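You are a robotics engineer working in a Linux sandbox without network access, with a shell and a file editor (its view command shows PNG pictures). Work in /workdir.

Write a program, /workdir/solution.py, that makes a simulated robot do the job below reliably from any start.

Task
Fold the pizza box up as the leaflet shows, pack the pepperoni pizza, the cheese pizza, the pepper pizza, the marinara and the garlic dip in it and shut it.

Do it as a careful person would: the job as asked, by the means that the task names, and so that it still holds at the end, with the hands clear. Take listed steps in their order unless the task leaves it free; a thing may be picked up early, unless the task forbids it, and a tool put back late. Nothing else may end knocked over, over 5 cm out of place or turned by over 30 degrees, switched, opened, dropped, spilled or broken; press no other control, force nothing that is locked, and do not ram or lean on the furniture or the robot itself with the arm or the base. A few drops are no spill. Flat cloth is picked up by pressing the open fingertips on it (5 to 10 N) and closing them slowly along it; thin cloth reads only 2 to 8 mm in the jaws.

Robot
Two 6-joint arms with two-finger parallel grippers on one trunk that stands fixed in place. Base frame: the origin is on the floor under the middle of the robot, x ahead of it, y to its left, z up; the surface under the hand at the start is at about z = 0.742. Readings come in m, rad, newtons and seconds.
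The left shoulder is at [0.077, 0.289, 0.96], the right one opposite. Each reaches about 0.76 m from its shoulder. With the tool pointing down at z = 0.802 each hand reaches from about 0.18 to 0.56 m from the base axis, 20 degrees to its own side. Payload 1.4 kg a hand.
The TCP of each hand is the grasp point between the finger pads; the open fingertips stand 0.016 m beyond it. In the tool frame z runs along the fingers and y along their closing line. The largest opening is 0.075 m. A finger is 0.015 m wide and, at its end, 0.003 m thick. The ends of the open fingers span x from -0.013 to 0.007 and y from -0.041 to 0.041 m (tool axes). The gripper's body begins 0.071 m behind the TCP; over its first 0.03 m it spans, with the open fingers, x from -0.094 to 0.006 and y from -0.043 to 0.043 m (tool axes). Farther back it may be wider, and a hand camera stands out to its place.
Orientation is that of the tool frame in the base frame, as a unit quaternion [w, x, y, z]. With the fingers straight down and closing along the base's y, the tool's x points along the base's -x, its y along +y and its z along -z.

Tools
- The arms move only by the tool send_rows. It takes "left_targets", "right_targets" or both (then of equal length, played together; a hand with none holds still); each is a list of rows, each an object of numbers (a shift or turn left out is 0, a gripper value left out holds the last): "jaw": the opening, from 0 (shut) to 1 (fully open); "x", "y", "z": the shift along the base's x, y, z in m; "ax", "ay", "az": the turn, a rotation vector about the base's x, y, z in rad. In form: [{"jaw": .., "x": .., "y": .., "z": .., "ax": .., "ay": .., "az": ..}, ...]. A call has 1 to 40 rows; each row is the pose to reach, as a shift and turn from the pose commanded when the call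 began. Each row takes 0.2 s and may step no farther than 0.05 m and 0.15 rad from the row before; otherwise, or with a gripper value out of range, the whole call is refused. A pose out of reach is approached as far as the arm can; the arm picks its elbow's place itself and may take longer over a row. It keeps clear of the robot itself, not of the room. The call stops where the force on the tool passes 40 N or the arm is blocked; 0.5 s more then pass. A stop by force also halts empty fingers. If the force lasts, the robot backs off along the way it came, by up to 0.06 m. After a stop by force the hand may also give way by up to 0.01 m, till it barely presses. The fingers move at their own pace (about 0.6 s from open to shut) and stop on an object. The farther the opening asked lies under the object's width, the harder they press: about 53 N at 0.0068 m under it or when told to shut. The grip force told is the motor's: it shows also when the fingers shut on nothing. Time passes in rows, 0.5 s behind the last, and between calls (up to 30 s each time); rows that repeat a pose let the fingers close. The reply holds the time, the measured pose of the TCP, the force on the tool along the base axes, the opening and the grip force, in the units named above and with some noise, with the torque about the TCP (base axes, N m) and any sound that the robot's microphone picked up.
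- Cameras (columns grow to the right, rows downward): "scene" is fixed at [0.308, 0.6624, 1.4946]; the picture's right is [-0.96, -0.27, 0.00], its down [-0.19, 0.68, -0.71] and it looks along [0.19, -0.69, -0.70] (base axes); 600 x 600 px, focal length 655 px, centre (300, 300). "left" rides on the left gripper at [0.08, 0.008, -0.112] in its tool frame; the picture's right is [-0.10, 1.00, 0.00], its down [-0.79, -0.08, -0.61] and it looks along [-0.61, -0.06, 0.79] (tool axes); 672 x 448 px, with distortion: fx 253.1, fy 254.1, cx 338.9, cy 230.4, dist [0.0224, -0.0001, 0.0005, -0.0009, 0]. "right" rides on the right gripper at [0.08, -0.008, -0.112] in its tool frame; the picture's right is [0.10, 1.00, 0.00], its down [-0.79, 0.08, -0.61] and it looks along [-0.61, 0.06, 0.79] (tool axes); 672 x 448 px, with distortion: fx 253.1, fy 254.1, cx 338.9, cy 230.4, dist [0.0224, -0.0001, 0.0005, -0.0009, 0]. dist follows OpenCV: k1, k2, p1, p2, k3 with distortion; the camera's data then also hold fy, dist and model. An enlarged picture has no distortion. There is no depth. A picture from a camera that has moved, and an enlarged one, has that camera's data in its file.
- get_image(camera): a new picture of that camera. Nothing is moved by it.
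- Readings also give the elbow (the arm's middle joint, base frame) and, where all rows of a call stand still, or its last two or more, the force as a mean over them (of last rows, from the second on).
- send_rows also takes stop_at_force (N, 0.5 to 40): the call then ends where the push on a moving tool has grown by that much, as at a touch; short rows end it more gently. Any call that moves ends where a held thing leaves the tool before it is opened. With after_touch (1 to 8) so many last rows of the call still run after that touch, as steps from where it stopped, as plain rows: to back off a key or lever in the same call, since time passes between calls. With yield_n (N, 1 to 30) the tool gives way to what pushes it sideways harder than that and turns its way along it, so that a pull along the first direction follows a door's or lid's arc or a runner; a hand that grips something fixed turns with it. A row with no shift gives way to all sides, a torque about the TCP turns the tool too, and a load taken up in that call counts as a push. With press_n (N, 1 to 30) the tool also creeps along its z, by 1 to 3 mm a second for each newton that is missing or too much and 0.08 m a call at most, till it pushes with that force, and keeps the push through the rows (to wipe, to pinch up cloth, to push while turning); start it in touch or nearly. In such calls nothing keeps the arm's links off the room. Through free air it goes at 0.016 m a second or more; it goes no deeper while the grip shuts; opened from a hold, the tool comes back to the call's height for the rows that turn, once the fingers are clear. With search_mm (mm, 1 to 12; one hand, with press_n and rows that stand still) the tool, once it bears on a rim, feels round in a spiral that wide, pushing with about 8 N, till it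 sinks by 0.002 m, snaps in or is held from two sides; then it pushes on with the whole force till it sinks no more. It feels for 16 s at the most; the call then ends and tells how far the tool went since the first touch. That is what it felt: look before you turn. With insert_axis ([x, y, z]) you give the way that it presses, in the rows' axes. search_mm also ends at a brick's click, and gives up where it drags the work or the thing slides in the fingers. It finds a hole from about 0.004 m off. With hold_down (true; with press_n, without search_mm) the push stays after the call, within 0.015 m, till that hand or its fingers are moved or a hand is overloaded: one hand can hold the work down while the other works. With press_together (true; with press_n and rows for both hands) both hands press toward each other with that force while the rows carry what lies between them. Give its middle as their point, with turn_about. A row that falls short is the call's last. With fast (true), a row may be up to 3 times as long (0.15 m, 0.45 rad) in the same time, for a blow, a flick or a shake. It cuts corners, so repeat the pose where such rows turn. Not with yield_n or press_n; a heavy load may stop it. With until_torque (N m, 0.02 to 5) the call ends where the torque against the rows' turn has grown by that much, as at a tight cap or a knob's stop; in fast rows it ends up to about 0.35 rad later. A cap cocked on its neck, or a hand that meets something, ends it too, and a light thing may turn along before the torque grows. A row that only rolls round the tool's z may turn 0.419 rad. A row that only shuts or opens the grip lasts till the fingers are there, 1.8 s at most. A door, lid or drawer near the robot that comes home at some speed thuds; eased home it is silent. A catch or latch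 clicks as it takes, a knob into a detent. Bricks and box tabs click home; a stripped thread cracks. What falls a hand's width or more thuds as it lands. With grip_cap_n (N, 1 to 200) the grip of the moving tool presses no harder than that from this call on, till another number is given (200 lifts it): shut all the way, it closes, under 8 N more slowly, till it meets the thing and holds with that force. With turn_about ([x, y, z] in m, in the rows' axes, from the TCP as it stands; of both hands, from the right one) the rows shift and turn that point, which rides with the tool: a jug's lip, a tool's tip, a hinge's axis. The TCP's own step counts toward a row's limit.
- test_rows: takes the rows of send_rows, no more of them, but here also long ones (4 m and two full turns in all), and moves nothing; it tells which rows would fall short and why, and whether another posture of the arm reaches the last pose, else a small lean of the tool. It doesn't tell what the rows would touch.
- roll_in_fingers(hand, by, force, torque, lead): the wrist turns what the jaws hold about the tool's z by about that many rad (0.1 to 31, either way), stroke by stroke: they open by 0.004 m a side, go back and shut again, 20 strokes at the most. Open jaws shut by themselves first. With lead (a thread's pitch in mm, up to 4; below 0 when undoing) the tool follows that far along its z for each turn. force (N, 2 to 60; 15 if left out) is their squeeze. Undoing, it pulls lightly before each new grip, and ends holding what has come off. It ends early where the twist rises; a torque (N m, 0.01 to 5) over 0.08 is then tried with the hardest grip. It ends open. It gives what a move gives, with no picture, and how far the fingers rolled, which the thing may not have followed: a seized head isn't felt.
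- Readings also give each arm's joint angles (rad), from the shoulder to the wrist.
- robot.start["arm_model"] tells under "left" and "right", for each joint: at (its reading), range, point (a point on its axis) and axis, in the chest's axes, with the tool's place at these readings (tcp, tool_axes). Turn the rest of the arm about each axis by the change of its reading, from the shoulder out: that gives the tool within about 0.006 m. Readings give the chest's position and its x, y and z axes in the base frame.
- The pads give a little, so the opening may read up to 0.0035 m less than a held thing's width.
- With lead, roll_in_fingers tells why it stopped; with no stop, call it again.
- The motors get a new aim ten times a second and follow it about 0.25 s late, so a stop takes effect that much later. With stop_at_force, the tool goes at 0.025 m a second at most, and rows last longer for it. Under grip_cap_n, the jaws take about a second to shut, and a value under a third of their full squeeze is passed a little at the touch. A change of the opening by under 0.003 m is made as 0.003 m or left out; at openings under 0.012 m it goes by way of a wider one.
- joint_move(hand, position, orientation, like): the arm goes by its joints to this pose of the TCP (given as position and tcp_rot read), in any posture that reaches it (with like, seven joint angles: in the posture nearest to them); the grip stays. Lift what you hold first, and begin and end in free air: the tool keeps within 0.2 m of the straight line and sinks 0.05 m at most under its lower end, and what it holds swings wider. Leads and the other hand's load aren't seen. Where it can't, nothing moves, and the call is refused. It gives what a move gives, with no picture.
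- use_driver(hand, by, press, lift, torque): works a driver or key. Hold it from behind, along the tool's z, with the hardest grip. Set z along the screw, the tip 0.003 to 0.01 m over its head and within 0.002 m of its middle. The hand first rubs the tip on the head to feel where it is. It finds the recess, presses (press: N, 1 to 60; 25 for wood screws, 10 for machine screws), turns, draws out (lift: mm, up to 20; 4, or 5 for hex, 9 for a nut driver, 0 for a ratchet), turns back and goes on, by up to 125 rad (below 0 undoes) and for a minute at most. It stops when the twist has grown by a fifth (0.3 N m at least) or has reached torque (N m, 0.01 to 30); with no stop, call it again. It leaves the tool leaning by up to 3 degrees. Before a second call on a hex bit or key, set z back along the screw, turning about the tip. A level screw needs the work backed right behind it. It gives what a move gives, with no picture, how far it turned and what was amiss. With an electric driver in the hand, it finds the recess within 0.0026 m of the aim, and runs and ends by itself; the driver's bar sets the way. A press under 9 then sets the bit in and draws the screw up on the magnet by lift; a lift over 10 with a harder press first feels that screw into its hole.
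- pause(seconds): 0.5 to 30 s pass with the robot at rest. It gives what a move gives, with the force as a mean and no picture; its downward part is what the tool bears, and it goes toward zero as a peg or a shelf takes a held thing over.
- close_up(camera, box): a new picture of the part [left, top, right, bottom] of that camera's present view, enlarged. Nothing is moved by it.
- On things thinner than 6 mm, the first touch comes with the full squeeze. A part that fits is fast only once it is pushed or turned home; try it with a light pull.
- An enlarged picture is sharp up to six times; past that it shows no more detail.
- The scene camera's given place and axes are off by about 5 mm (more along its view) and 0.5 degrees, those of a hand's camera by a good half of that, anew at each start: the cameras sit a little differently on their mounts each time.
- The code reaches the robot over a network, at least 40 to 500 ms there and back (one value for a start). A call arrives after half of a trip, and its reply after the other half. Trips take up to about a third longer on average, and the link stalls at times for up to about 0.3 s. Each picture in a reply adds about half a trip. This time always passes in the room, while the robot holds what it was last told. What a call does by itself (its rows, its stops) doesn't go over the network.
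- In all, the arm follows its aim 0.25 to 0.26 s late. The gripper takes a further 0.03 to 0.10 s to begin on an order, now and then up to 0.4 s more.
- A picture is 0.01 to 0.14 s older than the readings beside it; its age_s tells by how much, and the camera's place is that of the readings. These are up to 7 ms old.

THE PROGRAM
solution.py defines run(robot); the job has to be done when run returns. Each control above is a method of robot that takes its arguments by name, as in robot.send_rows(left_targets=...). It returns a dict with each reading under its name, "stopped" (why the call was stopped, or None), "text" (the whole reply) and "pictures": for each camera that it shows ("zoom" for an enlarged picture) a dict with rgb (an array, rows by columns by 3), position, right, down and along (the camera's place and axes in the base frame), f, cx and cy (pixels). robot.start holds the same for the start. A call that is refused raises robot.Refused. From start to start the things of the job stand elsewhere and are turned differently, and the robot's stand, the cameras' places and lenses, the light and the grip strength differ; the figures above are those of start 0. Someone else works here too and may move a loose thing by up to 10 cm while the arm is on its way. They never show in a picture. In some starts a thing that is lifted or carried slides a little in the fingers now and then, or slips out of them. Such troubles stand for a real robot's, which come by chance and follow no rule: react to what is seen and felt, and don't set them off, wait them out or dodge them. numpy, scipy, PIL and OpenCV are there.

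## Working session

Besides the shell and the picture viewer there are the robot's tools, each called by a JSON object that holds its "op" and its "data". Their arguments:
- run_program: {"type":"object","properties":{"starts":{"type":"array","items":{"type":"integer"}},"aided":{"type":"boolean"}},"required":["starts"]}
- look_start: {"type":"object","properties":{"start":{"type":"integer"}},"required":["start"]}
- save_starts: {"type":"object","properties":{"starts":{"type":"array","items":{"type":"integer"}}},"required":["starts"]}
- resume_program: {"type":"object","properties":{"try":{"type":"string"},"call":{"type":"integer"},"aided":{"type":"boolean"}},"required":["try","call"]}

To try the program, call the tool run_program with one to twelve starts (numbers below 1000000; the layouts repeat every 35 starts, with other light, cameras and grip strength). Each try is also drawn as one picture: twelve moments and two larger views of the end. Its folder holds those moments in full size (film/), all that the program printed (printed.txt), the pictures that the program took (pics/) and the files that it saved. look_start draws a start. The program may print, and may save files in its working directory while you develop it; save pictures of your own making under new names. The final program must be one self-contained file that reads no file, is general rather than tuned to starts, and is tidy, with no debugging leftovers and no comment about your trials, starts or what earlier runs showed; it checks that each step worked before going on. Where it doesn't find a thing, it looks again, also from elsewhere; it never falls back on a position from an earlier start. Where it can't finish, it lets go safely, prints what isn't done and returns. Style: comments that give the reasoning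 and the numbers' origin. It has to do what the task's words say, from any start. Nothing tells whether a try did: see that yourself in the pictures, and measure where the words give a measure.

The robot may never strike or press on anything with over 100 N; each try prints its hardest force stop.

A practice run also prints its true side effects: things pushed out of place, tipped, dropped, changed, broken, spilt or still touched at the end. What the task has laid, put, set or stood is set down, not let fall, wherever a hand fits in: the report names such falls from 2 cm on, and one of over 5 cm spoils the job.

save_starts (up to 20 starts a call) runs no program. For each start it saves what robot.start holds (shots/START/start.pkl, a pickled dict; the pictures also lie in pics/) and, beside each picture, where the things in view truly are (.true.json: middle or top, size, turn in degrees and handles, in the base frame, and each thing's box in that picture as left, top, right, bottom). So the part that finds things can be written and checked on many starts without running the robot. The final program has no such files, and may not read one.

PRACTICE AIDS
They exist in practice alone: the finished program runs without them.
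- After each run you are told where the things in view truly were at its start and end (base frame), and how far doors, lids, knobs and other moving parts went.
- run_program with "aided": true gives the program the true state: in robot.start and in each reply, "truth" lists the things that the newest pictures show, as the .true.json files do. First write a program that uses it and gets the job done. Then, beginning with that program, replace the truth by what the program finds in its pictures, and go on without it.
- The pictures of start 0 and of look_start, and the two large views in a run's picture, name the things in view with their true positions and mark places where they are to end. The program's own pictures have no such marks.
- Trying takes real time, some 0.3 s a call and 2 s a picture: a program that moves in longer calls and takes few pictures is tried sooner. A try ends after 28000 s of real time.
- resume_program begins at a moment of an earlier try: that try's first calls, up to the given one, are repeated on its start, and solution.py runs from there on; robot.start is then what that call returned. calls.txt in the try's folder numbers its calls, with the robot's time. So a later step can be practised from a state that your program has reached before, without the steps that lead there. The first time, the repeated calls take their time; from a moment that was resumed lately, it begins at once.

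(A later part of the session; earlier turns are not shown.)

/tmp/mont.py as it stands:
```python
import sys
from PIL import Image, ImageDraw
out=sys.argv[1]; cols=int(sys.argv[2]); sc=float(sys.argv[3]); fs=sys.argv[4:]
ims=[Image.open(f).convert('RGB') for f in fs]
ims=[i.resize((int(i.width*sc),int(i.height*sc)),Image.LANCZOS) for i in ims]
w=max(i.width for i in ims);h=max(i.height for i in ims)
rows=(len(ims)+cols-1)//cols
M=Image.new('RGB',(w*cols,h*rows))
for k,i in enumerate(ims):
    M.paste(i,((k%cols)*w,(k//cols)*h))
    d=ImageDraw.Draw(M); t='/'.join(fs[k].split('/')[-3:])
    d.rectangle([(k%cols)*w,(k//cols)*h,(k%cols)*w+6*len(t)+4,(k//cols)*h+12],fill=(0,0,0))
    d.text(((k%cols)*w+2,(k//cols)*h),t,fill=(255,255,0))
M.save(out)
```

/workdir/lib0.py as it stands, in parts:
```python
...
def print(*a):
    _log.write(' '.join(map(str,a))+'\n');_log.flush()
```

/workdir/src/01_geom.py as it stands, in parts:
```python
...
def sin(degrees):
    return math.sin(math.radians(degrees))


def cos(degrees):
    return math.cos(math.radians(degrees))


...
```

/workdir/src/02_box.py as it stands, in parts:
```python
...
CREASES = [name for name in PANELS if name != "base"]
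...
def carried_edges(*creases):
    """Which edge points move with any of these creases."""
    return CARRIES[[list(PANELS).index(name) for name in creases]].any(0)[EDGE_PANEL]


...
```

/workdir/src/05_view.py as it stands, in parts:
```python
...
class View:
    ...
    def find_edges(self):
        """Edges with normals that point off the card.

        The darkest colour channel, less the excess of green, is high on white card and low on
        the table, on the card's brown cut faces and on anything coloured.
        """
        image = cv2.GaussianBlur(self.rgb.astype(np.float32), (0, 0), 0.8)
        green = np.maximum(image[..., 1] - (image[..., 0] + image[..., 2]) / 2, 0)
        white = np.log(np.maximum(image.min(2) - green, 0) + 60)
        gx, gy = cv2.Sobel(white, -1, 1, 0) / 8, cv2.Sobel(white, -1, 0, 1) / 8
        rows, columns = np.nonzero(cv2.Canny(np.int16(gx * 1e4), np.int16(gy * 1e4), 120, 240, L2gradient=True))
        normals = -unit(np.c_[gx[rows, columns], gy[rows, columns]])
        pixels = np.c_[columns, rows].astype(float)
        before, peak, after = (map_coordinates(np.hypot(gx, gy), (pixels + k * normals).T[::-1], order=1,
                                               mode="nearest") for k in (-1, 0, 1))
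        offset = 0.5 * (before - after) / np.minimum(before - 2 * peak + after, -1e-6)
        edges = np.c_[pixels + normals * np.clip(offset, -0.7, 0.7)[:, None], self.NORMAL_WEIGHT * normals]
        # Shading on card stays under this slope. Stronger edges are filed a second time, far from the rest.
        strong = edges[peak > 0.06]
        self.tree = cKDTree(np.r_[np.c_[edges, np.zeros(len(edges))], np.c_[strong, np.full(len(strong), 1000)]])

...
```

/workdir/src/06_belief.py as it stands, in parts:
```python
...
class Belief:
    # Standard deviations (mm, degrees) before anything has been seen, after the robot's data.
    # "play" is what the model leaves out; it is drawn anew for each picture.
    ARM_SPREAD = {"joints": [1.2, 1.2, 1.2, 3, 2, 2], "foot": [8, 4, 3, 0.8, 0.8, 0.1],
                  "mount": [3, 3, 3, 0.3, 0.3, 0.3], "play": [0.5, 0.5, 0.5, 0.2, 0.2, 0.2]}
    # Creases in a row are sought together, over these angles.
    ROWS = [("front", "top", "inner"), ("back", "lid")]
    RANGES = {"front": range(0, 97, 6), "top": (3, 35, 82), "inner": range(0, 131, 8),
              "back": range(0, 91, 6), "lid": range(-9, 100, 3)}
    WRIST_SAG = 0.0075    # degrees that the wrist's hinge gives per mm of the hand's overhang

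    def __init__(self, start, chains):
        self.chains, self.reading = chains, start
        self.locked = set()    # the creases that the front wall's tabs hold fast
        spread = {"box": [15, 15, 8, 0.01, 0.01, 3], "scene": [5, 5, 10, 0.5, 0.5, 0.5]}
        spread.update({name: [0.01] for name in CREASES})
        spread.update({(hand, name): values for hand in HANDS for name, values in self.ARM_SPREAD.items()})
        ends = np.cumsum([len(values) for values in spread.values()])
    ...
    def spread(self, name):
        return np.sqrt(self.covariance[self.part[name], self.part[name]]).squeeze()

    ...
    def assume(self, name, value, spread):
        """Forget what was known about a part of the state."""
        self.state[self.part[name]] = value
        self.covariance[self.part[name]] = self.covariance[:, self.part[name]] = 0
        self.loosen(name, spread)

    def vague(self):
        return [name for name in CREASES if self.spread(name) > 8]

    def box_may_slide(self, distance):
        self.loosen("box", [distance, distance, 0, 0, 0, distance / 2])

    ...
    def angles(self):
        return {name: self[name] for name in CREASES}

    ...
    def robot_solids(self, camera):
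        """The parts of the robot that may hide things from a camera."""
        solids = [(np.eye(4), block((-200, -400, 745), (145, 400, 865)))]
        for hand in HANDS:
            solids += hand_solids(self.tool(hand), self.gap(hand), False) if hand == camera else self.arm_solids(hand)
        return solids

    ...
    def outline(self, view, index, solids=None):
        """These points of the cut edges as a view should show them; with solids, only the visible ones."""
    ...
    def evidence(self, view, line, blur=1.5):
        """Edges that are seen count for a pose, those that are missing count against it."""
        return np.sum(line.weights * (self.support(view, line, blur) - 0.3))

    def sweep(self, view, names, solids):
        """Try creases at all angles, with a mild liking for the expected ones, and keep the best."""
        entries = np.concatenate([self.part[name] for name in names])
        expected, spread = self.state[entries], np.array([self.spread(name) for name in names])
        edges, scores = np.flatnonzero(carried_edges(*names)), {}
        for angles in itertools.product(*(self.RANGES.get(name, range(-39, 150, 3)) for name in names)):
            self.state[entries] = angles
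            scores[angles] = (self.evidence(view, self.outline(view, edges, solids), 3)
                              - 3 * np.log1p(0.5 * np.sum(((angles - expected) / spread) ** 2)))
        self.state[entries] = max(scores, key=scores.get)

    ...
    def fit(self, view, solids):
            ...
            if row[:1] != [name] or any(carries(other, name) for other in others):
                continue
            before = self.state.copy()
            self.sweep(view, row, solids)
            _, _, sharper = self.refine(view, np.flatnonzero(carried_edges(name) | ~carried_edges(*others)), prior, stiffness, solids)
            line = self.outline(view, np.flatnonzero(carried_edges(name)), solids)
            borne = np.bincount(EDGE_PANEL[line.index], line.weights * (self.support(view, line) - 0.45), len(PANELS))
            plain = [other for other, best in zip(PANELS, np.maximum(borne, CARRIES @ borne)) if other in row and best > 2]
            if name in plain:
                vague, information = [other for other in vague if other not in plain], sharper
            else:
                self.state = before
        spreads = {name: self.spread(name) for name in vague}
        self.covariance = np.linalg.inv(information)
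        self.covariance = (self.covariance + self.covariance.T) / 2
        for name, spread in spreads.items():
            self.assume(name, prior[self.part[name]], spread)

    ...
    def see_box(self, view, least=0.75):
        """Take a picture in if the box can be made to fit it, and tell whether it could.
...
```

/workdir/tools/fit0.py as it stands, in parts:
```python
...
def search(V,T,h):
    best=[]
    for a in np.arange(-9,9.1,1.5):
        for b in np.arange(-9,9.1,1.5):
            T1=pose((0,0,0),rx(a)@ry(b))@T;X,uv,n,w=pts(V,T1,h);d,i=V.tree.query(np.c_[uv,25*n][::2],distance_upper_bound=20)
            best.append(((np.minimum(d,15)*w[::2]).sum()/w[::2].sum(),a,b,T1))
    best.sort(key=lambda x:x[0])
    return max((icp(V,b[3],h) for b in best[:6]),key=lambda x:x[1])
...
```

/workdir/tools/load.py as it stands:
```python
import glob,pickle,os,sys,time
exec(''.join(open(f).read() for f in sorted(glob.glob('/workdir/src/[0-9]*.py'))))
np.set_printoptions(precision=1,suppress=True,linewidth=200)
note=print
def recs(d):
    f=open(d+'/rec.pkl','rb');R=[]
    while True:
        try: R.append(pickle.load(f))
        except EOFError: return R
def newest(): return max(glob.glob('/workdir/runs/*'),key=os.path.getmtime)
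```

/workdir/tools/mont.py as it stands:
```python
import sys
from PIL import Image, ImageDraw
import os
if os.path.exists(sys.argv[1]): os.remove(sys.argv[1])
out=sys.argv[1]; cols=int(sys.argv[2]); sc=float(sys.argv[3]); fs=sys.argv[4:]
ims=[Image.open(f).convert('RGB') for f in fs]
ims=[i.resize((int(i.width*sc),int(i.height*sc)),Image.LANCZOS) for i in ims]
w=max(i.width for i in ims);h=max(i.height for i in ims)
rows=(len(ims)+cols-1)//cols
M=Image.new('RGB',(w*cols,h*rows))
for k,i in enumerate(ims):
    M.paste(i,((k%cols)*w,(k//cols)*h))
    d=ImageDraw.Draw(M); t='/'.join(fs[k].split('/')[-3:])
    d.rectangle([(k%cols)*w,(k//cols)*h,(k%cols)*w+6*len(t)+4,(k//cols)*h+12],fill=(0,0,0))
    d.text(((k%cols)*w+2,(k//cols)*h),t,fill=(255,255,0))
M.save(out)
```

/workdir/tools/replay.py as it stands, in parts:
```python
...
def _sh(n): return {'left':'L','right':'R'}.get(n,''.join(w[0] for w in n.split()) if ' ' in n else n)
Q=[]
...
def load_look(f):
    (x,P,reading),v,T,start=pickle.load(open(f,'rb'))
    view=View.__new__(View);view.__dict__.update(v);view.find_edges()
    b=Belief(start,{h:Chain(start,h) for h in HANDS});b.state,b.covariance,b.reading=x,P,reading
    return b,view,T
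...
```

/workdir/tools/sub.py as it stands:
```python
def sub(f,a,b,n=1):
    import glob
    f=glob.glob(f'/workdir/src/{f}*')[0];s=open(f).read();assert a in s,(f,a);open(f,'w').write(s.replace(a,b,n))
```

```bash
cd /workdir && cat tools/regress.py tools/replay.py tools/sub.py; grep -n "locked" src/*.py | cut -c1-170; for s in 1 4 9 12 2; do echo "== $s"; ls runs/077_start$s/look_* | tail -6 | xargs -n1 basename | tr '\n' ' '; echo; done
```

```text
# regress.py [-p] glob : refits saved looks; -p shifts the prior by 12 mm
import os;os.environ["OMP_NUM_THREADS"]=os.environ["OPENBLAS_NUM_THREADS"]="1"
import sys,glob,time
exec(open('/workdir/tools/replay.py').read().split("if __name__")[0])
from multiprocessing import Pool
pert='-p' in sys.argv
def one(f):
    try: b,view,T=load_look(f)
    except Exception as e: return None
    if 'pizza box' not in T or 'left_tcp_rot' not in b.reading: return None
    t=T['pizza box'];true=np.array([*np.array(t['centre'])*1000,t['yaw']+90])
    if np.linalg.norm(b['box'][:2]-true[:2])>40: return None
    if pert:
        a=np.random.default_rng(int(f.split('_')[-2])).uniform(0,6.28);b.state[b.part['box'][:2]]=true[:2]+12*np.array([np.cos(a),np.sin(a)]);b.box_may_slide(5)
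    Q.clear();t0=time.time();ok=b.see_box(view);d=b['box'][[0,1,2,5]]-true
    bad=' '.join(f"{_sh(k)}={b[k]:.0f}({T[k]['now']:.0f})" for k in CREASES if k in T and abs(b[k]-T[k]['now'])>(15 if k in('top','inner') else 7) and k not in b.vague())
    if np.abs(d).max()>6: bad+=f' d={d.round()}'
    return f[5:8]+f[f.index('look')+4:-4],ok,bad,'/'.join(Q),[_sh(k) for k in b.vague()],time.time()-t0
fs=sorted(sum((glob.glob(g) for g in sys.argv[1:] if g!='-p'),[]))
R=[r for r in Pool(2).map(one,fs) if r]
for r in R:
    if not r[1] or r[2]: print(r[0],'' if r[1] else 'LOST',r[2][:70],r[3][:40],r[4] or '')
print(len(R),'lost',sum(not r[1] for r in R),'wrong',sum(bool(r[1] and r[2]) for r in R),'vague',sum(bool(r[4]) for r in R),'time %.1f'%np.mean([r[5] for r in R]))
# replay.py glob... : refits saved looks with the present code; the prior's creases are put at the truth +- noise with -t
exec(open('/workdir/tools/load.py').read())
import sys,glob,time
def _sh(n): return {'left':'L','right':'R'}.get(n,''.join(w[0] for w in n.split()) if ' ' in n else n)
Q=[]
def tell_fit(self,view): Q.append(f'{self.share:.2f}'+','.join(map(_sh,self.doubted)))
def load_look(f):
    (x,P,reading),v,T,start=pickle.load(open(f,'rb'))
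    view=View.__new__(View);view.__dict__.update(v);view.find_edges()
    b=Belief(start,{h:Chain(start,h) for h in HANDS});b.state,b.covariance,b.reading=x,P,reading
    return b,view,T
def overlay(b,view):
    im=view.rgb[...,::-1].copy();l=b.outline(view,np.arange(len(EDGE_POINT)),b.robot_solids(view.camera))
    for p,s in zip(l.pixels,b.support(view,l)): cv2.circle(im,(int(p[0]*8),int(p[1]*8)),7,(255,0,0) if s>.5 else (0,0,255),-1,cv2.LINE_AA,3)
    return im
if __name__=='__main__':
  for f in sys.argv[1:]:
    b,view,T=load_look(f);Q.clear();t=time.time();ok=b.see_box(view)
    print(f[-13:-4],'/'.join(Q),ok,f'{time.time()-t:.1f}s',' '.join(f"{_sh(k)}={b[k]:.0f}{'?'*(k in b.vague())}({T[k]['now']:.0f})" for k in CREASES if k in T and (abs(b[k]-T[k]['now'])>3 or k in b.vague())))
    cv2.imwrite('/workdir/v/re_'+f[-13:-4].strip('_')+'.jpg',overlay(b,view))
def sub(f,a,b,n=1):
    import glob
    f=glob.glob(f'/workdir/src/{f}*')[0];s=open(f).read();assert a in s,(f,a);open(f,'w').write(s.replace(a,b,n))
src/06_belief.py:35:        self.locked = set()    # the creases that the front wall's tabs hold fast
src/06_belief.py:317:                for name in set(CREASES) - self.locked:    # bent creases creep a little
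src/06_belief.py:329:                if missing <= doubted | self.locked:
src/08_motion.py:10:LONGEST_LEAD = np.radians(21)    # a joint that lags by 30 degrees counts as blocked
src/10_front.py:145:    locked = lock_front(cell, hand, shut)
src/10_front.py:146:    free = raised(shut, 0)._replace(gap=25 if locked else OPEN - 1, squeeze=False)
src/10_front.py:148:    for name, angle in zip(("front", "top", "inner"), (89.5, 82, 97) if locked else (52, 31, 89)):
src/10_front.py:149:        belief.assume(name, angle, 0.5 if locked else 5)
src/10_front.py:150:    if locked:
src/10_front.py:151:        belief.locked = {"front", "top", "inner", "left", "right", "left front ear", "right front ear"}
src/14_main.py:47:    yield Job("roll the front wall over and lock it", partial(fold_front, cell), lambda: bool(belief.locked), True, True)
src/dev.py:51:    d={k:v for k,v in cell.__dict__.items() if k not in('robot','belief','arms','scene')};d['_locked']=cell.belief.locked
src/dev.py:58:    cell=Cell(robot);cell.__dict__.update(d);b=cell.belief;b.state,b.covariance,b.reading=x,P,now;b.locked=d.get('_locked',set())
== 1
look_837_scene.pkl look_839_right.pkl look_841_right.pkl look_843_right.pkl look_845_right.pkl look_847_scene.pkl 
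== 4
look_860_left.pkl look_862_left.pkl look_864_left.pkl look_867_right.pkl look_892_scene.pkl look_897_right.pkl 
== 9
look_801_right.pkl look_803_right.pkl look_827_left.pkl look_829_right.pkl look_861_scene.pkl look_864_left.pkl 
== 12
look_957_scene.pkl look_959_right.pkl look_961_right.pkl look_963_right.pkl look_965_right.pkl look_967_scene.pkl 
== 2
look_802_right.pkl look_804_right.pkl look_837_left.pkl look_839_right.pkl look_868_scene.pkl look_871_left.pkl 
```

```bash
cd /workdir && W=190 tools/lg runs/077_start4 16 17 | tail -42
```

```text
awk: fatal: cannot open file `/workdir/runs/runs/077_start4/log.txt' for reading: No such file or directory
```

```bash
cd /workdir && W=170 tools/lg 077_start4 16 17 | tail -34
```

```text
 look 852_left q=0.15/0.12back,lid,R/0.24/0.22back,lid,R LOST 
 look 852_left q=0.17/0.19back,L,lid/0.19/0.17back,front,inner LOST 
 look 854_left q=0.49/0.65back,front,inner/0.67 LOST 
 look 854_left q=0.12/0.12back,lid,R/0.37/0.12back,lid LOST 
 look 854_left q=0.38/0.39 LOST 
 look 854_left q=0.39/0.39 LOST 
 look 856_scene q=0.57/0.61/0.64back,lid,R LOST 
 look 856_scene q=0.16/0.19back,front,inner/0.20/0.19back,front,inner LOST 
 look 856_scene q=0.26/0.19back,L,lid/0.25/0.25back,L,lid LOST 
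 look 858_left q=0.62/0.64 LOST 
 look 858_left q=0.15/0.39/0.19back,lid LOST 
 look 858_left q=0.15/0.13back,front,inner/0.13/0.17back,L,lid LOST 
 look 858_left q=0.37/0.55 LOST 
 look 860_left q=0.60/0.62 LOST 
 look 860_left q=0.29/0.27back,lid/0.29/0.29back,lid LOST 
 look 860_left q=0.24/0.23back,lid/0.28/0.24back,lid LOST 
 look 860_left q=0.17/0.45back,L,lid/0.42back,L,lid/0.26/0.47back,lid/0.56back,lid,lip LOST 
 look 862_left q=0.67/0.66 LOST 
 look 862_left q=0.29/0.27back,lid/0.48 LOST 
 look 862_left q=0.22/0.15back,lid,R/0.22/0.24back,lid,R LOST 
 look 862_left q=0.24/0.22back,lid,R/0.47 LOST 
 look 864_left q=0.44/0.76back,front,inner/0.75back,front,inner E top=82(87) inner=97(92) lid=41(50) lip=85(61) dbox=[12.5 1.8 -1.6 0. ] 
JOB shut the lid #0 -> 87
shut 15.35 left ['(1 49)', '(-1 0 33)', '(1 12 15 33)']
 look 867_right q=0.83 E top=82(87) inner=97(92) lid=45(50) lip=84(61) dbox=[8.3 1.3 -1.5 -0.6] 
#876 work [0.5 -0.8 -0.1] l tip [80.1 58. 134.3] err [-2.5 1. -0.2] rot [0.1 1. 0. ] F [-1.4 0.8 -0.4] gap 74.5/0.0 T R=91
#879 work [0.7 -1.5 -1.1] l tip [4.2 59.7 144.6] err [0.9 1.7 -0.6] rot [-0.2 -0.1 0.5] F [2.5 -1.3 -0.3] gap 74.5/0.1 T lid=57
#880 work [0.6 -1.8 -1.1] l tip [-1.8 57.6 156.9] err [0.2 -0.4 -2.4] rot [-0.2 0.3 0.4] F [0.1 -0.2 -0.5] gap 74.5/0.1 
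#886 work [-1.9 -1.9 -2.8] l tip [-24.9 54.1 147.3] err [18.5 -3.9 15.5] rot [-2.3 -3.3 2.2] F [2.2 1.9 4.1] gap 74.9/1.9 T lf=90 lid=58 rbe=93 rf=88 box=(359 -180 742 y1
 snap 887 
 look 892_scene q=0.06/0.05L,lbe,R/0.70 LOST T R=90 rbe=88 rf=87 box=(340 -204 742 y26 t0)
TROUBLE shut the lid the lid is stuck
 look 897_right q=0.85/0.86back,lid E top=82(87) inner=97(92) lid=104(50) lip=84(61) T lid=50
JOB shut the lid #1 -> 172
```

```bash
cd /workdir && cp -r src old/src_v14 && python3 - <<'E'
s=open('tools/replay.py').read()
s=s.replace("    return b,view,T\n","    if b['top']>75 and b.spread('top')<.6: b.locked={'front','top','inner','left','right','left front ear','right front ear'}\n    return b,view,T\n")
open('tools/replay.py','w').write(s)
E
cat tools/load.py; grep -H "lip=" runs/077_start{3,4,9}/log.txt | grep -v LOST | grep " E .*lip=" | cut -c10-150 | awk -F: '{c[$1]++; if(c[$1]<=4) print}'; ls runs/077_start*/look_* | wc -l
```

```text
import glob,pickle,os,sys,time
exec(''.join(open(f).read() for f in sorted(glob.glob('/workdir/src/[0-9]*.py'))))
np.set_printoptions(precision=1,suppress=True,linewidth=200)
note=print
def recs(d):
    f=open(d+'/rec.pkl','rb');R=[]
    while True:
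        try: R.append(pickle.load(f))
        except EOFError: return R
def newest(): return max(glob.glob('/workdir/runs/*'),key=os.path.getmtime)
start3/log.txt:  look 615_left q=0.91 E top=82(87) lip=68(64) T back=42 lf=91 lid=0 box=(324 -101 750 y1 t0)
start4/log.txt:  look 510_right q=0.85 E rf=134(87) T lip=20
start4/log.txt:  look 526_right q=0.88 E lip=50(47) 
start4/log.txt:  look 546_right q=0.80/0.81lip E top=82(87) inner=97(92) lip=65? dbox=[ 4.7 -0.3 -1.4 -0.1] T box=(372 -183 742 y3 t0)
start4/log.txt:  look 577_left q=0.89 E lip=-19(62) T lip=62
start9/log.txt:  look 614_left q=0.77/0.86lip E top=82(86) lip=44(36) T back=42 lbe=86 lid=0 lip=36
start9/log.txt:  look 861_scene q=0.44/0.85back,lid E lid=93?(54) lip=86(30) T back=56 lbe=87 lid=54 rf=88
start9/log.txt:  look 864_left q=0.42/0.73/0.85back,lid E lid=113(52) lip=86(30) T lid=52 box=(348 -91 746 y17 t0)
1665
```

```bash
cd /workdir && python3 - <<'E'
exec(open('tools/sub.py').read())
sub('06','''    # Creases in a row are sought together, over these angles.
    ROWS = [("front", "top", "inner"), ("back", "lid")]
    RANGES = {"front": range(0, 97, 6), "top": (3, 35, 82), "inner": range(0, 131, 8),
              "back": range(0, 91, 6), "lid": range(-9, 100, 3)}
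''','''    # Creases in a row are sought together. None stays bent much beyond a right angle, and only the ears get bent backward.
    # A shut lid isn't sought, since the open tray has the same outline.
    ROWS = [("front", "top", "inner"), ("back", "lid")]
    RANGES = {**{name: range(-39 if "ear" in name else -3, 103, 3) for name in CREASES},
              "front": range(0, 97, 6), "top": (3, 35, 82), "inner": range(0, 131, 8),
              "back": range(0, 91, 6), "lid": range(-9, 73, 3), "lip": range(-3, 82, 3)}
''')
sub('06','''(self.RANGES.get(name, range(-39, 150, 3)) for name in names)''','''(self.RANGES[name] for name in names)''')
sub('06','''            if name in plain:
''','''            if name in plain and all(self.RANGES[other][0] - 9 < self[other] < self.RANGES[other][-1] + 9 for other in plain):
''')
E
(time python3 tools/regress.py 'runs/077_start[3459]/look_[5678]*.pkl') 2>&1 | cut -c1-150 | grep -v LOST | tail -60
```

```text
077_530_left   d=[-6. -3. -1.  0.] 0.85 
077_783_left   d=[-7. -4. -1. -0.] 0.87 
077_510_right  rf=134(87) 0.85 
077_577_left  lip=-19(62) 0.89 
077_621_left  lip=-42(50) 0.83 
077_656_right  lip=-49(50) 0.78 
077_689_left   d=[ 7.  4. -1. -2.] 0.63/0.65lbe,R,rbe/0.81/0.81R,rbe 
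077_753_right   d=[ 7.  1. -1. -0.] 0.75/0.80lbe ['lbe']
077_769_right  lip=-47(50) 0.84 
077_800_left  lip=-46(50) 0.66/0.75back,lid/0.74back,lid,lip 
077_802_right  lip=-48(51) 0.99 
077_845_scene  back=82(65) lid=92(58) lip=86(50) d=[18.  3. -2. -0.] 0.91 
077_864_left  lid=41(50) lip=85(61) d=[13.  2. -2.  0.] 0.44/0.76back,front,inner,lid,top/0.75ba 
077_867_right  lip=84(61) d=[ 8.  1. -1. -1.] 0.83 
077_897_right  lid=40(50) lip=83(61) d=[ 8.  2. -2.  0.] 0.75/0.75rf 
077_500_right   d=[-7. -3. -1.  0.] 0.76 
077_502_right   d=[-6. -2. -1.  0.] 0.88 
077_513_right   d=[-7. -1. -1.  0.] 0.82 
077_516_right   d=[-6. -0. -1. -0.] 0.93 
077_523_right   d=[-6. -2. -1.  0.] 0.92 
077_535_right   d=[-7. -1. -0. -1.] 0.89 
077_569_left   d=[-8. -1.  0.  0.] 0.88 
077_574_left   d=[-7. -1. -0.  1.] 0.81/0.79back,lid 
077_590_left   d=[-7.  0. -0.  0.] 0.83 
077_597_right   d=[-7. -2. -0.  0.] 0.96 
077_601_left   d=[-7. -1. -0.  0.] 0.85 
077_615_left   d=[-7.  1. -0.  0.] 0.79 
077_626_right   d=[-8. -1. -0.  0.] 0.93 
077_645_left   d=[-7. -0.  0.  0.] 0.92 
077_655_left   d=[-7.  1. -0.  0.] 0.84 
077_666_right   d=[-8. -0. -0.  0.] 0.85 
077_670_left   d=[-8. -0. -0.  0.] 0.85 
077_679_left   d=[-8. -0. -0.  0.] 0.79 
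077_690_right   d=[-8. -0. -0.  0.] 0.92 
077_694_left   d=[-7. -1. -0.  0.] 0.86 
077_703_left   d=[-7. -0. -0. -0.] 0.85 
077_712_left   d=[-6. -1. -0. -0.] 0.84 
077_722_right   d=[-7. -1. -0. -0.] 0.86 
077_750_left   d=[-9. -1. -1. -0.] 0.79 
077_752_right   d=[-8. -0. -1. -0.] 0.86 
077_783_left   d=[-7.  1. -1. -0.] 0.78 
077_541_left   d=[ 7.  0. -2. -0.] 0.85/0.85lip 
077_562_left   d=[ 7.  0. -3.  0.] 0.83/0.83lip 
077_614_left  lip=44(36) 0.77/0.86lip 
077_697_left   d=[ 6.  2. -3.  0.] 0.89 
077_700_left   d=[ 6.  2. -3.  0.] 0.84 
077_792_right  lid=28(20) 0.85 
077_864_left  lip=86(30) 0.47/0.53back,L,lid,lip,R,rf/0.87 ['lid']
178 lost 29 wrong 48 vague 5 time 0.6

real	0m58.081s
user	1m52.870s
sys	0m0.406s
```

```bash
cd /workdir && cat > tools/pri.py <<'E'
# pri.py run crease... : priors of these creases over the saved looks (only changes)
exec(open('/workdir/tools/replay.py').read().split("if __name__")[0])
last=None;prev=''
for f in sorted(glob.glob(f'/workdir/runs/{sys.argv[1]}/look_*.pkl')):
    (x,P,reading),v,T,start=pickle.load(open(f,'rb'))
    b=Belief(start,{});b.state,b.covariance=x,P
    now=np.array([b[k] for k in sys.argv[2:]])
    if last is None or np.abs(now-last).max()>5: print(prev,'->',f.split('look_')[1][:-4],' '.join(f"{_sh(k)}={b[k]:.0f}±{b.spread(k):.0f}"+(f"({T[k]['now']:.0f})" if k in T else '') for k in sys.argv[2:]))
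    last=now;prev=f.split('look_')[1][:-4]
E
python3 tools/pri.py 077_start4 "right flap" lip; python3 tools/pri.py 077_start3 lip;python3 tools/pri.py 077_start9 lip
```

```text
 -> 000_scene rf=0±0 lip=0±0
461_right -> 469_right rf=18±10(22) lip=-0±0(0)
473_right -> 484_right rf=40±10(49) lip=-0±0(0)
484_right -> 486_right rf=50±1(49) lip=-0±0
488_right -> 498_right rf=89±10(88) lip=-0±0
501_right -> 510_right rf=134±1(87) lip=18±10(20)
512_right -> 514_right rf=87±0(87) lip=19±2(20)
514_right -> 522_right rf=133±1(87) lip=39±10(47)
524_right -> 526_right rf=87±1(87) lip=53±2(47)
526_right -> 536_right rf=87±1(87) lip=67±10
548_right -> 550_right rf=87±1 lip=73±3
567_right -> 569_right rf=86±1 lip=-14±3
580_right -> 583_left rf=87±0 lip=-40±1
656_right -> 666_left rf=86±1 lip=-49±1
769_right -> 771_right rf=87±1 lip=-47±1
802_right -> 845_scene rf=87±1(87) lip=86±3(50)
 -> 000_scene lip=0±0
487_right -> 495_right lip=18±10(19)
500_right -> 508_right lip=39±10(34)
512_right -> 526_right lip=67±10
526_right -> 530_left lip=123±1
562_left -> 565_right lip=110±1
565_right -> 568_left lip=69±2
785_right -> 812_scene lip=86±3
 -> 000_scene lip=0±0
487_right -> 496_right lip=18±10(21)
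500_right -> 508_right lip=38±10(37)
510_right -> 512_right lip=120±1(37)
614_left -> 617_left lip=44±1
626_left -> 635_left lip=37±1
829_right -> 861_scene lip=86±3(30)
```

```bash
cd /workdir && sed -i 's/if k in T and (abs(b\[k\]-T\[k\]\[.now.\])>3 or k in b.vague())))/if k in T and (abs(b[k]-T[k]["now"])>3 or k in b.vague())),"lip %.0f±%.0f"%(b["lip"],b.spread("lip")))/' tools/replay.py && python3 tools/replay.py runs/077_start4/look_{501,512,536,546,548,550,567}_* runs/077_start3/look_526* runs/077_start9/look_{508,510}* && python3 tools/mont.py v/m.jpg 2 0.9 v/re_567_right.jpg v/re_548_right.jpg v/re_526_right.jpg v/re_510_right.jpg
```

```text
501_right 0.79/0.79rf True 0.4s  lip -0±0
512_right 0.72/0.82front,inner,rf,top True 0.5s  lip 19±2
536_right 0.79 True 0.3s  lip 65±1
546_right 0.80/0.81lip True 0.5s top=82(87) inner=97(92) lip 65±10
548_right 0.87 True 0.2s top=82(87) inner=97(92) lip 73±3
550_right 0.70/0.70front,inner,rbe,top/0.68/0.70front,inner,rbe,top False 0.9s top=82(87) inner=97(92) lip 73±3
567_right 0.75/0.72lip/0.72back,lid,lip True 2.0s top=82(87) lip 66±1
526_right 0.84 True 0.3s top=82(87) inner=97(92) lip 11±2
508_right 0.92 True 0.2s  lip 37±3
510_right 0.76/0.75lip True 0.5s top=82(86) inner=97(93) lip 37±3
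```

View /workdir/v/m.jpg

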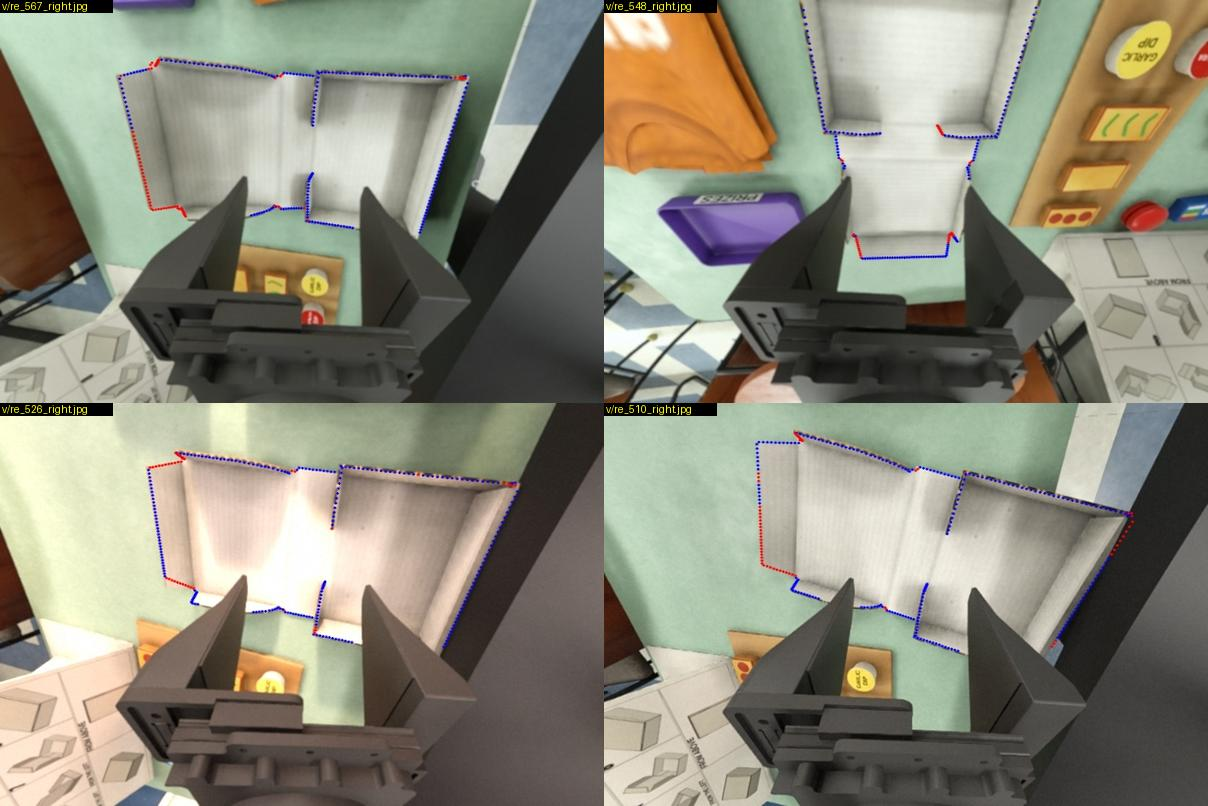

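```bash
cd /workdir && cat > tools/regress.py <<'E'
# regress.py [-p] [-v] glob : refits saved looks whose prior is sane; -p shifts the prior by 12 mm
import os;os.environ["OMP_NUM_THREADS"]=os.environ["OPENBLAS_NUM_THREADS"]="1"
import sys,glob,time
exec(open('/workdir/tools/replay.py').read().split("if __name__")[0])
from multiprocessing import Pool
pert='-p' in sys.argv
def one(f):
    try: b,view,T=load_look(f)
    except Exception as e: return None
    if 'pizza box' not in T or 'left_tcp_rot' not in b.reading: return None
    t=T['pizza box'];true=np.array([*np.array(t['centre'])*1000,t['yaw']+90])
    if np.linalg.norm(b['box'][:2]-true[:2])>40: return None
    if any(k in T and abs(b[k]-T[k]['now'])>20 and k not in b.vague() for k in CREASES): return None
    if pert:
        a=np.random.default_rng(int(f.split('_')[-2])).uniform(0,6.28);b.state[b.part['box'][:2]]=true[:2]+12*np.array([np.cos(a),np.sin(a)]);b.box_may_slide(5)
    Q.clear();t0=time.time();ok=b.see_box(view,.7);d=b['box'][[0,1,2,5]]-true
    bad=' '.join(f"{_sh(k)}={b[k]:.0f}({T[k]['now']:.0f})" for k in CREASES if k in T and abs(b[k]-T[k]['now'])>(15 if k in('top','inner') else 7) and k not in b.vague())
    if np.abs(d).max()>11: bad+=f' d={d.round()}'
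    e=[b[k]-T[k]['now'] for k in CREASES if k in T and k not in b.vague() and k not in b.locked and abs(T[k]['now'])>5]
    return f[5:8]+f[f.index('start')+5:f.index('/look')].rjust(3,'s')+f[f.index('look')+4:-4],ok,bad,'/'.join(Q),[_sh(k) for k in b.vague()],time.time()-t0,float(Q[0][:4]),e if ok else []
fs=sorted(sum((glob.glob(g) for g in sys.argv[1:] if g[0]!='-'),[]))
R=[r for r in Pool(2).map(one,fs) if r]
for r in R:
    if r[1] and r[2] or '-v' in sys.argv and not r[1]: print(r[0],'' if r[1] else 'LOST',r[2][:70],r[3][:40],r[4] or '')
print(len(R),'lost',sum(not r[1] for r in R),'wrong',sum(bool(r[1] and r[2]) for r in R),'vague',sum(bool(r[4]) for r in R),'time %.1f'%np.mean([r[5] for r in R]),'share %.3f'%np.mean([r[6] for r in R]),'err %.2f'%np.mean(np.minimum(np.abs(sum((r[7] for r in R),[])),8)))
E
python3 - <<'E'
exec(open('tools/sub.py').read())
sub('05','image.min(2) - green, 0)','image.min(2) - float(os.environ.get("K",1))*green, 0)')
E
for k in 1 2 3; do echo K=$k; K=$k python3 tools/regress.py 'runs/077_start*/look_*[02468]_*.pkl' | cut -c1-120; done
```

```text
K=1
077s11_000_scene   d=[  3. -14.  -6.  -1.] 0.98 
077ss2_014_right   d=[-12.  -8.   3.  -1.] 0.94 
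077ss2_132_right   d=[-11.  -8.   2.  -0.] 0.98 
077ss2_142_right   d=[-13.  -8.   2.  -1.] 0.90 
077ss2_148_right   d=[-12.  -6.   2.  -1.] 0.82 
077ss2_160_right   d=[-12.  -9.   2.  -1.] 0.90 
077ss2_176_right   d=[-12.  -7.   0.  -1.] 0.98 
077ss2_198_right   d=[-11.  -7.   0.  -1.] 0.98 
077ss2_216_left   d=[-11.  -9.   0.  -1.] 0.94 
077ss2_256_right   d=[-12.  -7.   0.  -1.] 0.96 
077ss2_446_right   d=[-12.  -7.   0.  -1.] 0.97 
077ss2_454_right   d=[-12.  -6.   0.  -1.] 0.97 
077ss2_456_right   d=[-12.  -7.   0.  -1.] 0.85 
077ss2_458_right   d=[-12.  -7.   0.  -1.] 0.96 
077ss2_466_right   d=[-13.  -4.   0.  -1.] 0.96 
077ss2_468_right   d=[-12.  -6.   0.  -1.] 0.86 
077ss2_470_right   d=[-13.  -6.   0.  -1.] 0.97 
077ss2_526_right   d=[-12.  -7.   0.  -1.] 0.84 
077ss2_550_right   d=[-13.  -7.   0.  -1.] 0.79 
077ss2_552_right   d=[-13.  -6.   0.  -1.] 0.82 
077ss2_554_right   d=[-12.  -6.   0.  -1.] 0.92 
077ss2_566_right   d=[-13.  -4.   0.  -1.] 0.87 
077ss2_594_right   d=[-12.  -6.   0.  -1.] 0.81 
077ss2_602_left   d=[-12.  -7.   0.  -1.] 0.94 
077ss2_642_left   d=[-12.  -7.   0.  -1.] 0.92 
077ss2_648_right   d=[-12.  -5.   0.  -1.] 0.88 
077ss2_670_right   d=[-11.  -8.   0.  -1.] 0.86 
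077ss2_676_right   d=[-11.  -8.   0.  -0.] 0.99 
077ss2_680_left   d=[-11.  -7.   0.  -0.] 0.87 
077ss2_732_left   d=[-12.  -5.   0.  -0.] 0.81/0.81lbe 
077ss2_742_right   d=[-11.  -6.   0.  -0.] 0.88 
077ss2_746_left   d=[-11.  -6.   0.  -0.] 0.90 
077ss2_756_right   d=[-11.  -8.   0.  -1.] 0.84 
077ss2_764_right   d=[-12.  -8.   0.  -1.] 0.90 
077ss2_768_left   d=[-12.  -8.   0.  -1.] 0.85 
077ss2_790_right   d=[-12.  -6.   0.  -0.] 0.97 
077ss8_536_right  front=7(16) 0.95 
077ss9_000_scene   d=[  7. -12.  -0.  -0.] 0.98 
077ss9_792_right  lid=28(20) 0.85 
733 lost 24 wrong 39 vague 27 time 0.3 share 0.901 err 0.83
K=2
077s11_000_scene   d=[  3. -13.  -6.  -1.] 0.97 
077ss2_014_right   d=[-12.  -8.   3.  -1.] 0.94 
077ss2_132_right   d=[-11.  -8.   2.  -0.] 0.97 
077ss2_142_right   d=[-13.  -8.   2.  -1.] 0.89 
077ss2_148_right   d=[-12.  -6.   2.  -1.] 0.84 
077ss2_160_right   d=[-12.  -9.   2.  -1.] 0.90 
077ss2_176_right   d=[-12.  -8.   0.  -1.] 0.98 
077ss2_198_right   d=[-11.  -7.   0.  -1.] 0.97 
077ss2_216_left   d=[-11.  -8.   0.  -1.] 0.93 
077ss2_256_right   d=[-12.  -7.   0.  -1.] 0.96 
077ss2_446_right   d=[-12.  -7.   0.  -1.] 0.97 
077ss2_454_right   d=[-12.  -6.   0.  -1.] 0.97 
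077ss2_456_right   d=[-12.  -7.   0.  -1.] 0.84 
077ss2_458_right   d=[-12.  -7.   0.  -1.] 0.96 
077ss2_466_right   d=[-13.  -4.   0.  -1.] 0.96 
077ss2_468_right   d=[-12.  -6.   0.  -1.] 0.85 
077ss2_470_right   d=[-13.  -6.   0.  -1.] 0.97 
077ss2_526_right   d=[-12.  -7.   0.  -1.] 0.83 
077ss2_550_right   d=[-13.  -7.   0.  -2.] 0.88 
077ss2_552_right   d=[-13.  -6.   0.  -1.] 0.83 
077ss2_554_right   d=[-11.  -6.   0.  -1.] 0.92 
077ss2_566_right   d=[-13.  -4.   0.  -1.] 0.87 
077ss2_594_right   d=[-12.  -6.   0.  -1.] 0.81 
077ss2_602_left   d=[-12.  -7.   0.  -1.] 0.94 
077ss2_642_left   d=[-12.  -7.   0.  -1.] 0.92 
077ss2_648_right   d=[-12.  -5.   0.  -1.] 0.87 
077ss2_676_right   d=[-11.  -8.   0.  -0.] 0.99 
077ss2_680_left   d=[-11.  -7.   0.  -0.] 0.88 
077ss2_732_left   d=[-12.  -5.   0.  -0.] 0.80/0.80lbe 
077ss2_742_right   d=[-11.  -6.   0.  -0.] 0.89 
077ss2_746_left   d=[-11.  -6.   0.  -0.] 0.90 
077ss2_756_right   d=[-11.  -8.   0.  -1.] 0.84 
077ss2_764_right   d=[-12.  -8.   0.  -1.] 0.91 
077ss2_768_left   d=[-12.  -8.   0.  -1.] 0.86 
077ss2_790_right   d=[-12.  -6.   0.  -0.] 0.97 
077ss4_892_scene   d=[35. 14. -2.  0.] 0.07/0.06L,lbe,R,rbe/0.71/0.84lip 
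077ss8_536_right  front=7(16) 0.97 
077ss9_000_scene   d=[  7. -11.  -0.  -0.] 0.98 
077ss9_792_right  lid=28(20) 0.87 
733 lost 21 wrong 39 vague 26 time 0.3 share 0.905 err 0.85
K=3
077s11_000_scene   d=[  3. -12.  -6.  -1.] 0.97 
077ss2_014_right   d=[-12.  -8.   3.  -1.] 0.94 
077ss2_072_right   d=[-11.  -8.   4.  -0.] 0.97 
077ss2_132_right   d=[-11.  -8.   2.  -0.] 0.97 
077ss2_142_right   d=[-13.  -8.   2.  -1.] 0.89 
077ss2_148_right   d=[-12.  -6.   2.  -1.] 0.87 
077ss2_160_right   d=[-12.  -9.   2.  -1.] 0.89 
077ss2_176_right   d=[-12.  -8.   0.  -1.] 0.98 
077ss2_198_right   d=[-11.  -7.   0.  -1.] 0.97 
077ss2_216_left   d=[-11.  -8.   0.  -1.] 0.92 
077ss2_256_right   d=[-12.  -7.   0.  -1.] 0.96 
077ss2_446_right   d=[-12.  -6.   0.  -1.] 0.97 
077ss2_454_right   d=[-12.  -6.   0.  -1.] 0.97 
077ss2_456_right   d=[-12.  -7.   0.  -1.] 0.84 
077ss2_458_right   d=[-12.  -7.   0.  -1.] 0.96 
077ss2_466_right   d=[-13.  -4.   0.  -1.] 0.96 
077ss2_468_right   d=[-13.  -6.   0.  -1.] 0.85 
077ss2_470_right   d=[-13.  -6.   0.  -1.] 0.97 
077ss2_526_right   d=[-12.  -7.   0.  -1.] 0.83 
077ss2_550_right   d=[-13.  -7.   0.  -2.] 0.92 
077ss2_552_right   d=[-13.  -6.   0.  -1.] 0.83 
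077ss2_554_right   d=[-12.  -6.   0.  -1.] 0.93 
077ss2_566_right   d=[-13.  -3.   0.  -1.] 0.90 
077ss2_594_right   d=[-12.  -6.   0.  -1.] 0.82 
077ss2_602_left   d=[-12.  -7.   0.  -1.] 0.94 
077ss2_642_left   d=[-12.  -7.   0.  -1.] 0.92 
077ss2_648_right   d=[-12.  -5.   0.  -1.] 0.86 
077ss2_670_right   d=[-11.  -8.   0.  -1.] 0.88/0.88rbe 
077ss2_676_right   d=[-11.  -8.   0.  -0.] 0.99 
077ss2_680_left   d=[-11.  -7.   0.  -0.] 0.89 
077ss2_732_left   d=[-12.  -5.   0.  -0.] 0.80/0.80lbe 
077ss2_742_right   d=[-11.  -6.   0.  -0.] 0.90 
077ss2_746_left   d=[-11.  -6.   0.  -0.] 0.89 
077ss2_756_right   d=[-11.  -8.   0.  -1.] 0.86 
077ss2_764_right   d=[-12.  -8.   0.  -1.] 0.93 
077ss2_768_left   d=[-12.  -8.   0.  -1.] 0.87 
077ss2_790_right   d=[-12.  -6.   0.  -0.] 0.96 
077ss8_536_right  front=7(16) 0.96 
733 lost 22 wrong 38 vague 31 time 0.2 share 0.905 err 0.86
```

```bash
cd /workdir && sed -i 's/max()>11:/max()>16:/' tools/regress.py && for k in 2 3; do K=$k python3 tools/replay.py runs/077_start4/look_{501,512,536,546,548,567}_* runs/077_start3/look_526* runs/077_start9/look_{508,510}* | cut -c1-90| sed 's/top=82(8.)//;s/inner=97(9.)//'; done
```

```text
501_right 0.81/0.81rf True 0.3s  lip -0±0
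512_right 0.71/0.83front,inner,rf,top True 0.4s  lip 20±2
536_right 0.82 True 0.3s  lip 65±1
546_right 0.88 True 0.2s   lip 65±1
548_right 0.89 True 0.2s   lip 72±3
567_right 0.85 True 0.2s  lip 66±1
526_right 0.83 True 0.3s   lip 69±2
508_right 0.94 True 0.2s  lip 37±2
510_right 0.84 True 0.2s   lip 37±2
501_right 0.85 True 0.2s  lip -0±0
512_right 0.70/0.81front,inner,rf,top True 0.4s  lip 20±2
536_right 0.83 True 0.3s  lip 65±1
546_right 0.92 True 0.2s   lip 66±1
548_right 0.92 True 0.2s   lip 70±3
567_right 0.91 True 0.2s  lip 66±1
526_right 0.91 True 0.3s   lip 69±1
508_right 0.95 True 0.2s  lip 37±2
510_right 0.86 True 0.2s   lip 37±2
```

```bash
cd /workdir && python3 - <<'E'
exec(open('tools/sub.py').read())
sub('05','float(os.environ.get("K",1))*green','2.5 * green')
E
cat > tools/lidtest.py <<'E'
exec(open('/workdir/tools/replay.py').read().split("if __name__")[0])
import re
for d in sorted(glob.glob(f'/workdir/runs/{sys.argv[1]}_start*')):
    L=open(d+'/log.txt').read();m=re.search(r'MARK 16 call (\d+)',L)
    if not m: continue
    fs=[f for f in sorted(glob.glob(d+'/look_*.pkl')) if int(f.split('_')[-2])>int(m[1])]
    for i,f in enumerate(fs):
        if not('scene' in f or i and 'scene' in fs[i-1]): continue
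        out=[]
        for hyp in ((55,45,62,15),(87,93,86,3)):
            b,view,T=load_look(f)
            if view.size[0]==600 and view.focal[0]<700: break
            if 'pizza box' in T:
                t=T['pizza box'];true=np.array([*np.array(t['centre'])*1000,t['yaw']+90])
                if np.linalg.norm(b['box'][:2]-true[:2])>20: b.state[b.part['box'][[0,1,5]]]=true[[0,1,3]]
            b.box_may_slide(5)
            b.assume('back',hyp[0],hyp[3]);b.assume('lid',hyp[1],hyp[3]);b.assume('lip',hyp[2],3)
            b.locked=b.locked|{'left flap','right flap','left back ear','right back ear'}|({'back','lid','lip'} if hyp[3]<5 else set())
            Q.clear();ok=b.see_box(view,.6)
            ev=b.evidence(view,b.outline(view,np.flatnonzero(~carried_edges(*b.vague())),b.robot_solids(view.camera)))
            out.append(f"{'ok' if ok else '--'} {Q[0][:4]} ev{ev:4.0f} {b['back']:.0f}{'?'*('back' in b.vague())}+{b['lid']:.0f}{'?'*('lid' in b.vague())}".ljust(24))
        if out: print(d[-2:],f.split('look_')[1][:5],*out,'T',*[f"{T[k]['now']:.0f}" for k in('back','lid','lip') if k in T])
E
python3 tools/lidtest.py 077
```

```text
t1 826_s ok 0.86 ev  36 85+36     ok 0.90 ev  34 88+93     T 35 68
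t1 829_r ok 0.82 ev  64 42+25     ok 0.76 ev  44 92+93     T 20 65
t1 839_r ok 0.80 ev  59 39+30     ok 0.76 ev  45 92+93     T 48 20 65
10 791_s ok 0.74 ev  31 55?+45?   ok 0.94 ev  56 89+94     T 88 94
10 794_l -- 0.53 ev  35 55?+45?   ok 0.86 ev  81 86+93     T 94 86
11 828_s ok 0.85 ev  52 87+42     ok 0.87 ev  55 86+93     T 88 94
11 831_l -- 0.52 ev  28 55?+45?   ok 0.79 ev  70 87+93     T 88 94 86
12 894_s ok 0.80 ev  73 89+49     ok 0.82 ev  71 88+91     T 32 65
12 897_r ok 0.82 ev  95 35+28     ok 0.77 ev  51 94+93     T 19 65
12 945_s ok 0.69 ev  60 90+56     ok 0.77 ev  67 89+90     T 33 63
12 949_r ok 0.84 ev  73 39+31     ok 0.75 ev  41 94+93     T 20 66
12 959_r ok 0.84 ev  75 39+31     -- 0.70 ev  10 87+93     T 20 66
14 793_s ok 0.83 ev  46 88+45?    ok 0.75 ev  67 87+93     T 87 93
14 796_l ok 0.73 ev  53 55?+45?   ok 0.84 ev  76 86+93     T 93 86
t2 868_s ok 0.90 ev  33 55?+45?   ok 0.84 ev  52 87+92     T 88 95
t2 871_l -- 0.58 ev  17 55?+45?   ok 0.79 ev  73 87+92     T 88 95 85
t3 812_s ok 0.64 ev  33 82+60     ok 0.90 ev  56 87+90     T 88 93
t3 815_l ok 0.67 ev  47 55?+45?   ok 0.78 ev  70 86+93     T 93 87
t4 845_s ok 0.97 ev  81 66+55     ok 0.88 ev  39 86+94     T 65 58 50
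t4 848_l ok 0.62 ev  50 94+66     ok 0.83 ev  79 94+93     T 50 61
t4 858_l ok 0.89 ev 111 43+49     ok 0.82 ev  61 94+93     T 50 61
t4 892_s ok 0.91 ev 105 46+54     ok 0.70 ev  54 92+93     T
t4 897_r ok 0.90 ev 122 48+52     ok 0.83 ev  74 94+93     T 50 61
t5 780_s ok 0.67 ev  33 88+67     ok 0.82 ev  50 84+95     T 87 93
t5 783_l ok 0.69 ev  49 55?+45?   ok 0.78 ev  69 86+93     T 87 93 87
t6 857_s ok 0.86 ev  18 89+54?    ok 0.86 ev  45 87+93     T 88 94
t6 860_l ok 0.74 ev  74 87+41     ok 0.82 ev  75 86+93     T 88 94 86
t8 980_s ok 0.86 ev  28 55?+45?   ok 0.80 ev  38 86+92     T 90 93
t8 983_l ok 0.78 ev  81 88+58     ok 0.80 ev  62 87+93     T 93 87
t9 783_s ok 0.87 ev  33 90+36     ok 0.86 ev  30 90+91     T 39 26
t9 786_r ok 0.74 ev  66 39+25     ok 0.72 ev  40 92+93     T 45 20 37
t9 861_s ok 0.88 ev  15 56+45?    -- 0.44 ev  -4 87+93     T 56 54 30
t9 864_l ok 0.78 ev  97 59+36     ok 0.83 ev  73 93+93     T 52 30
```

```bash
cd /workdir && python3 tools/mont.py v/m.jpg 3 0.62 runs/077_start8/fit_983_left.jpg runs/077_start6/fit_860_left.jpg runs/077_start9/fit_864_left.jpg runs/077_start11/fit_828_scene.jpg runs/077_start4/fit_845_scene.jpg runs/077_start9/fit_861_scene.jpg
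```

```text
(no output)
```

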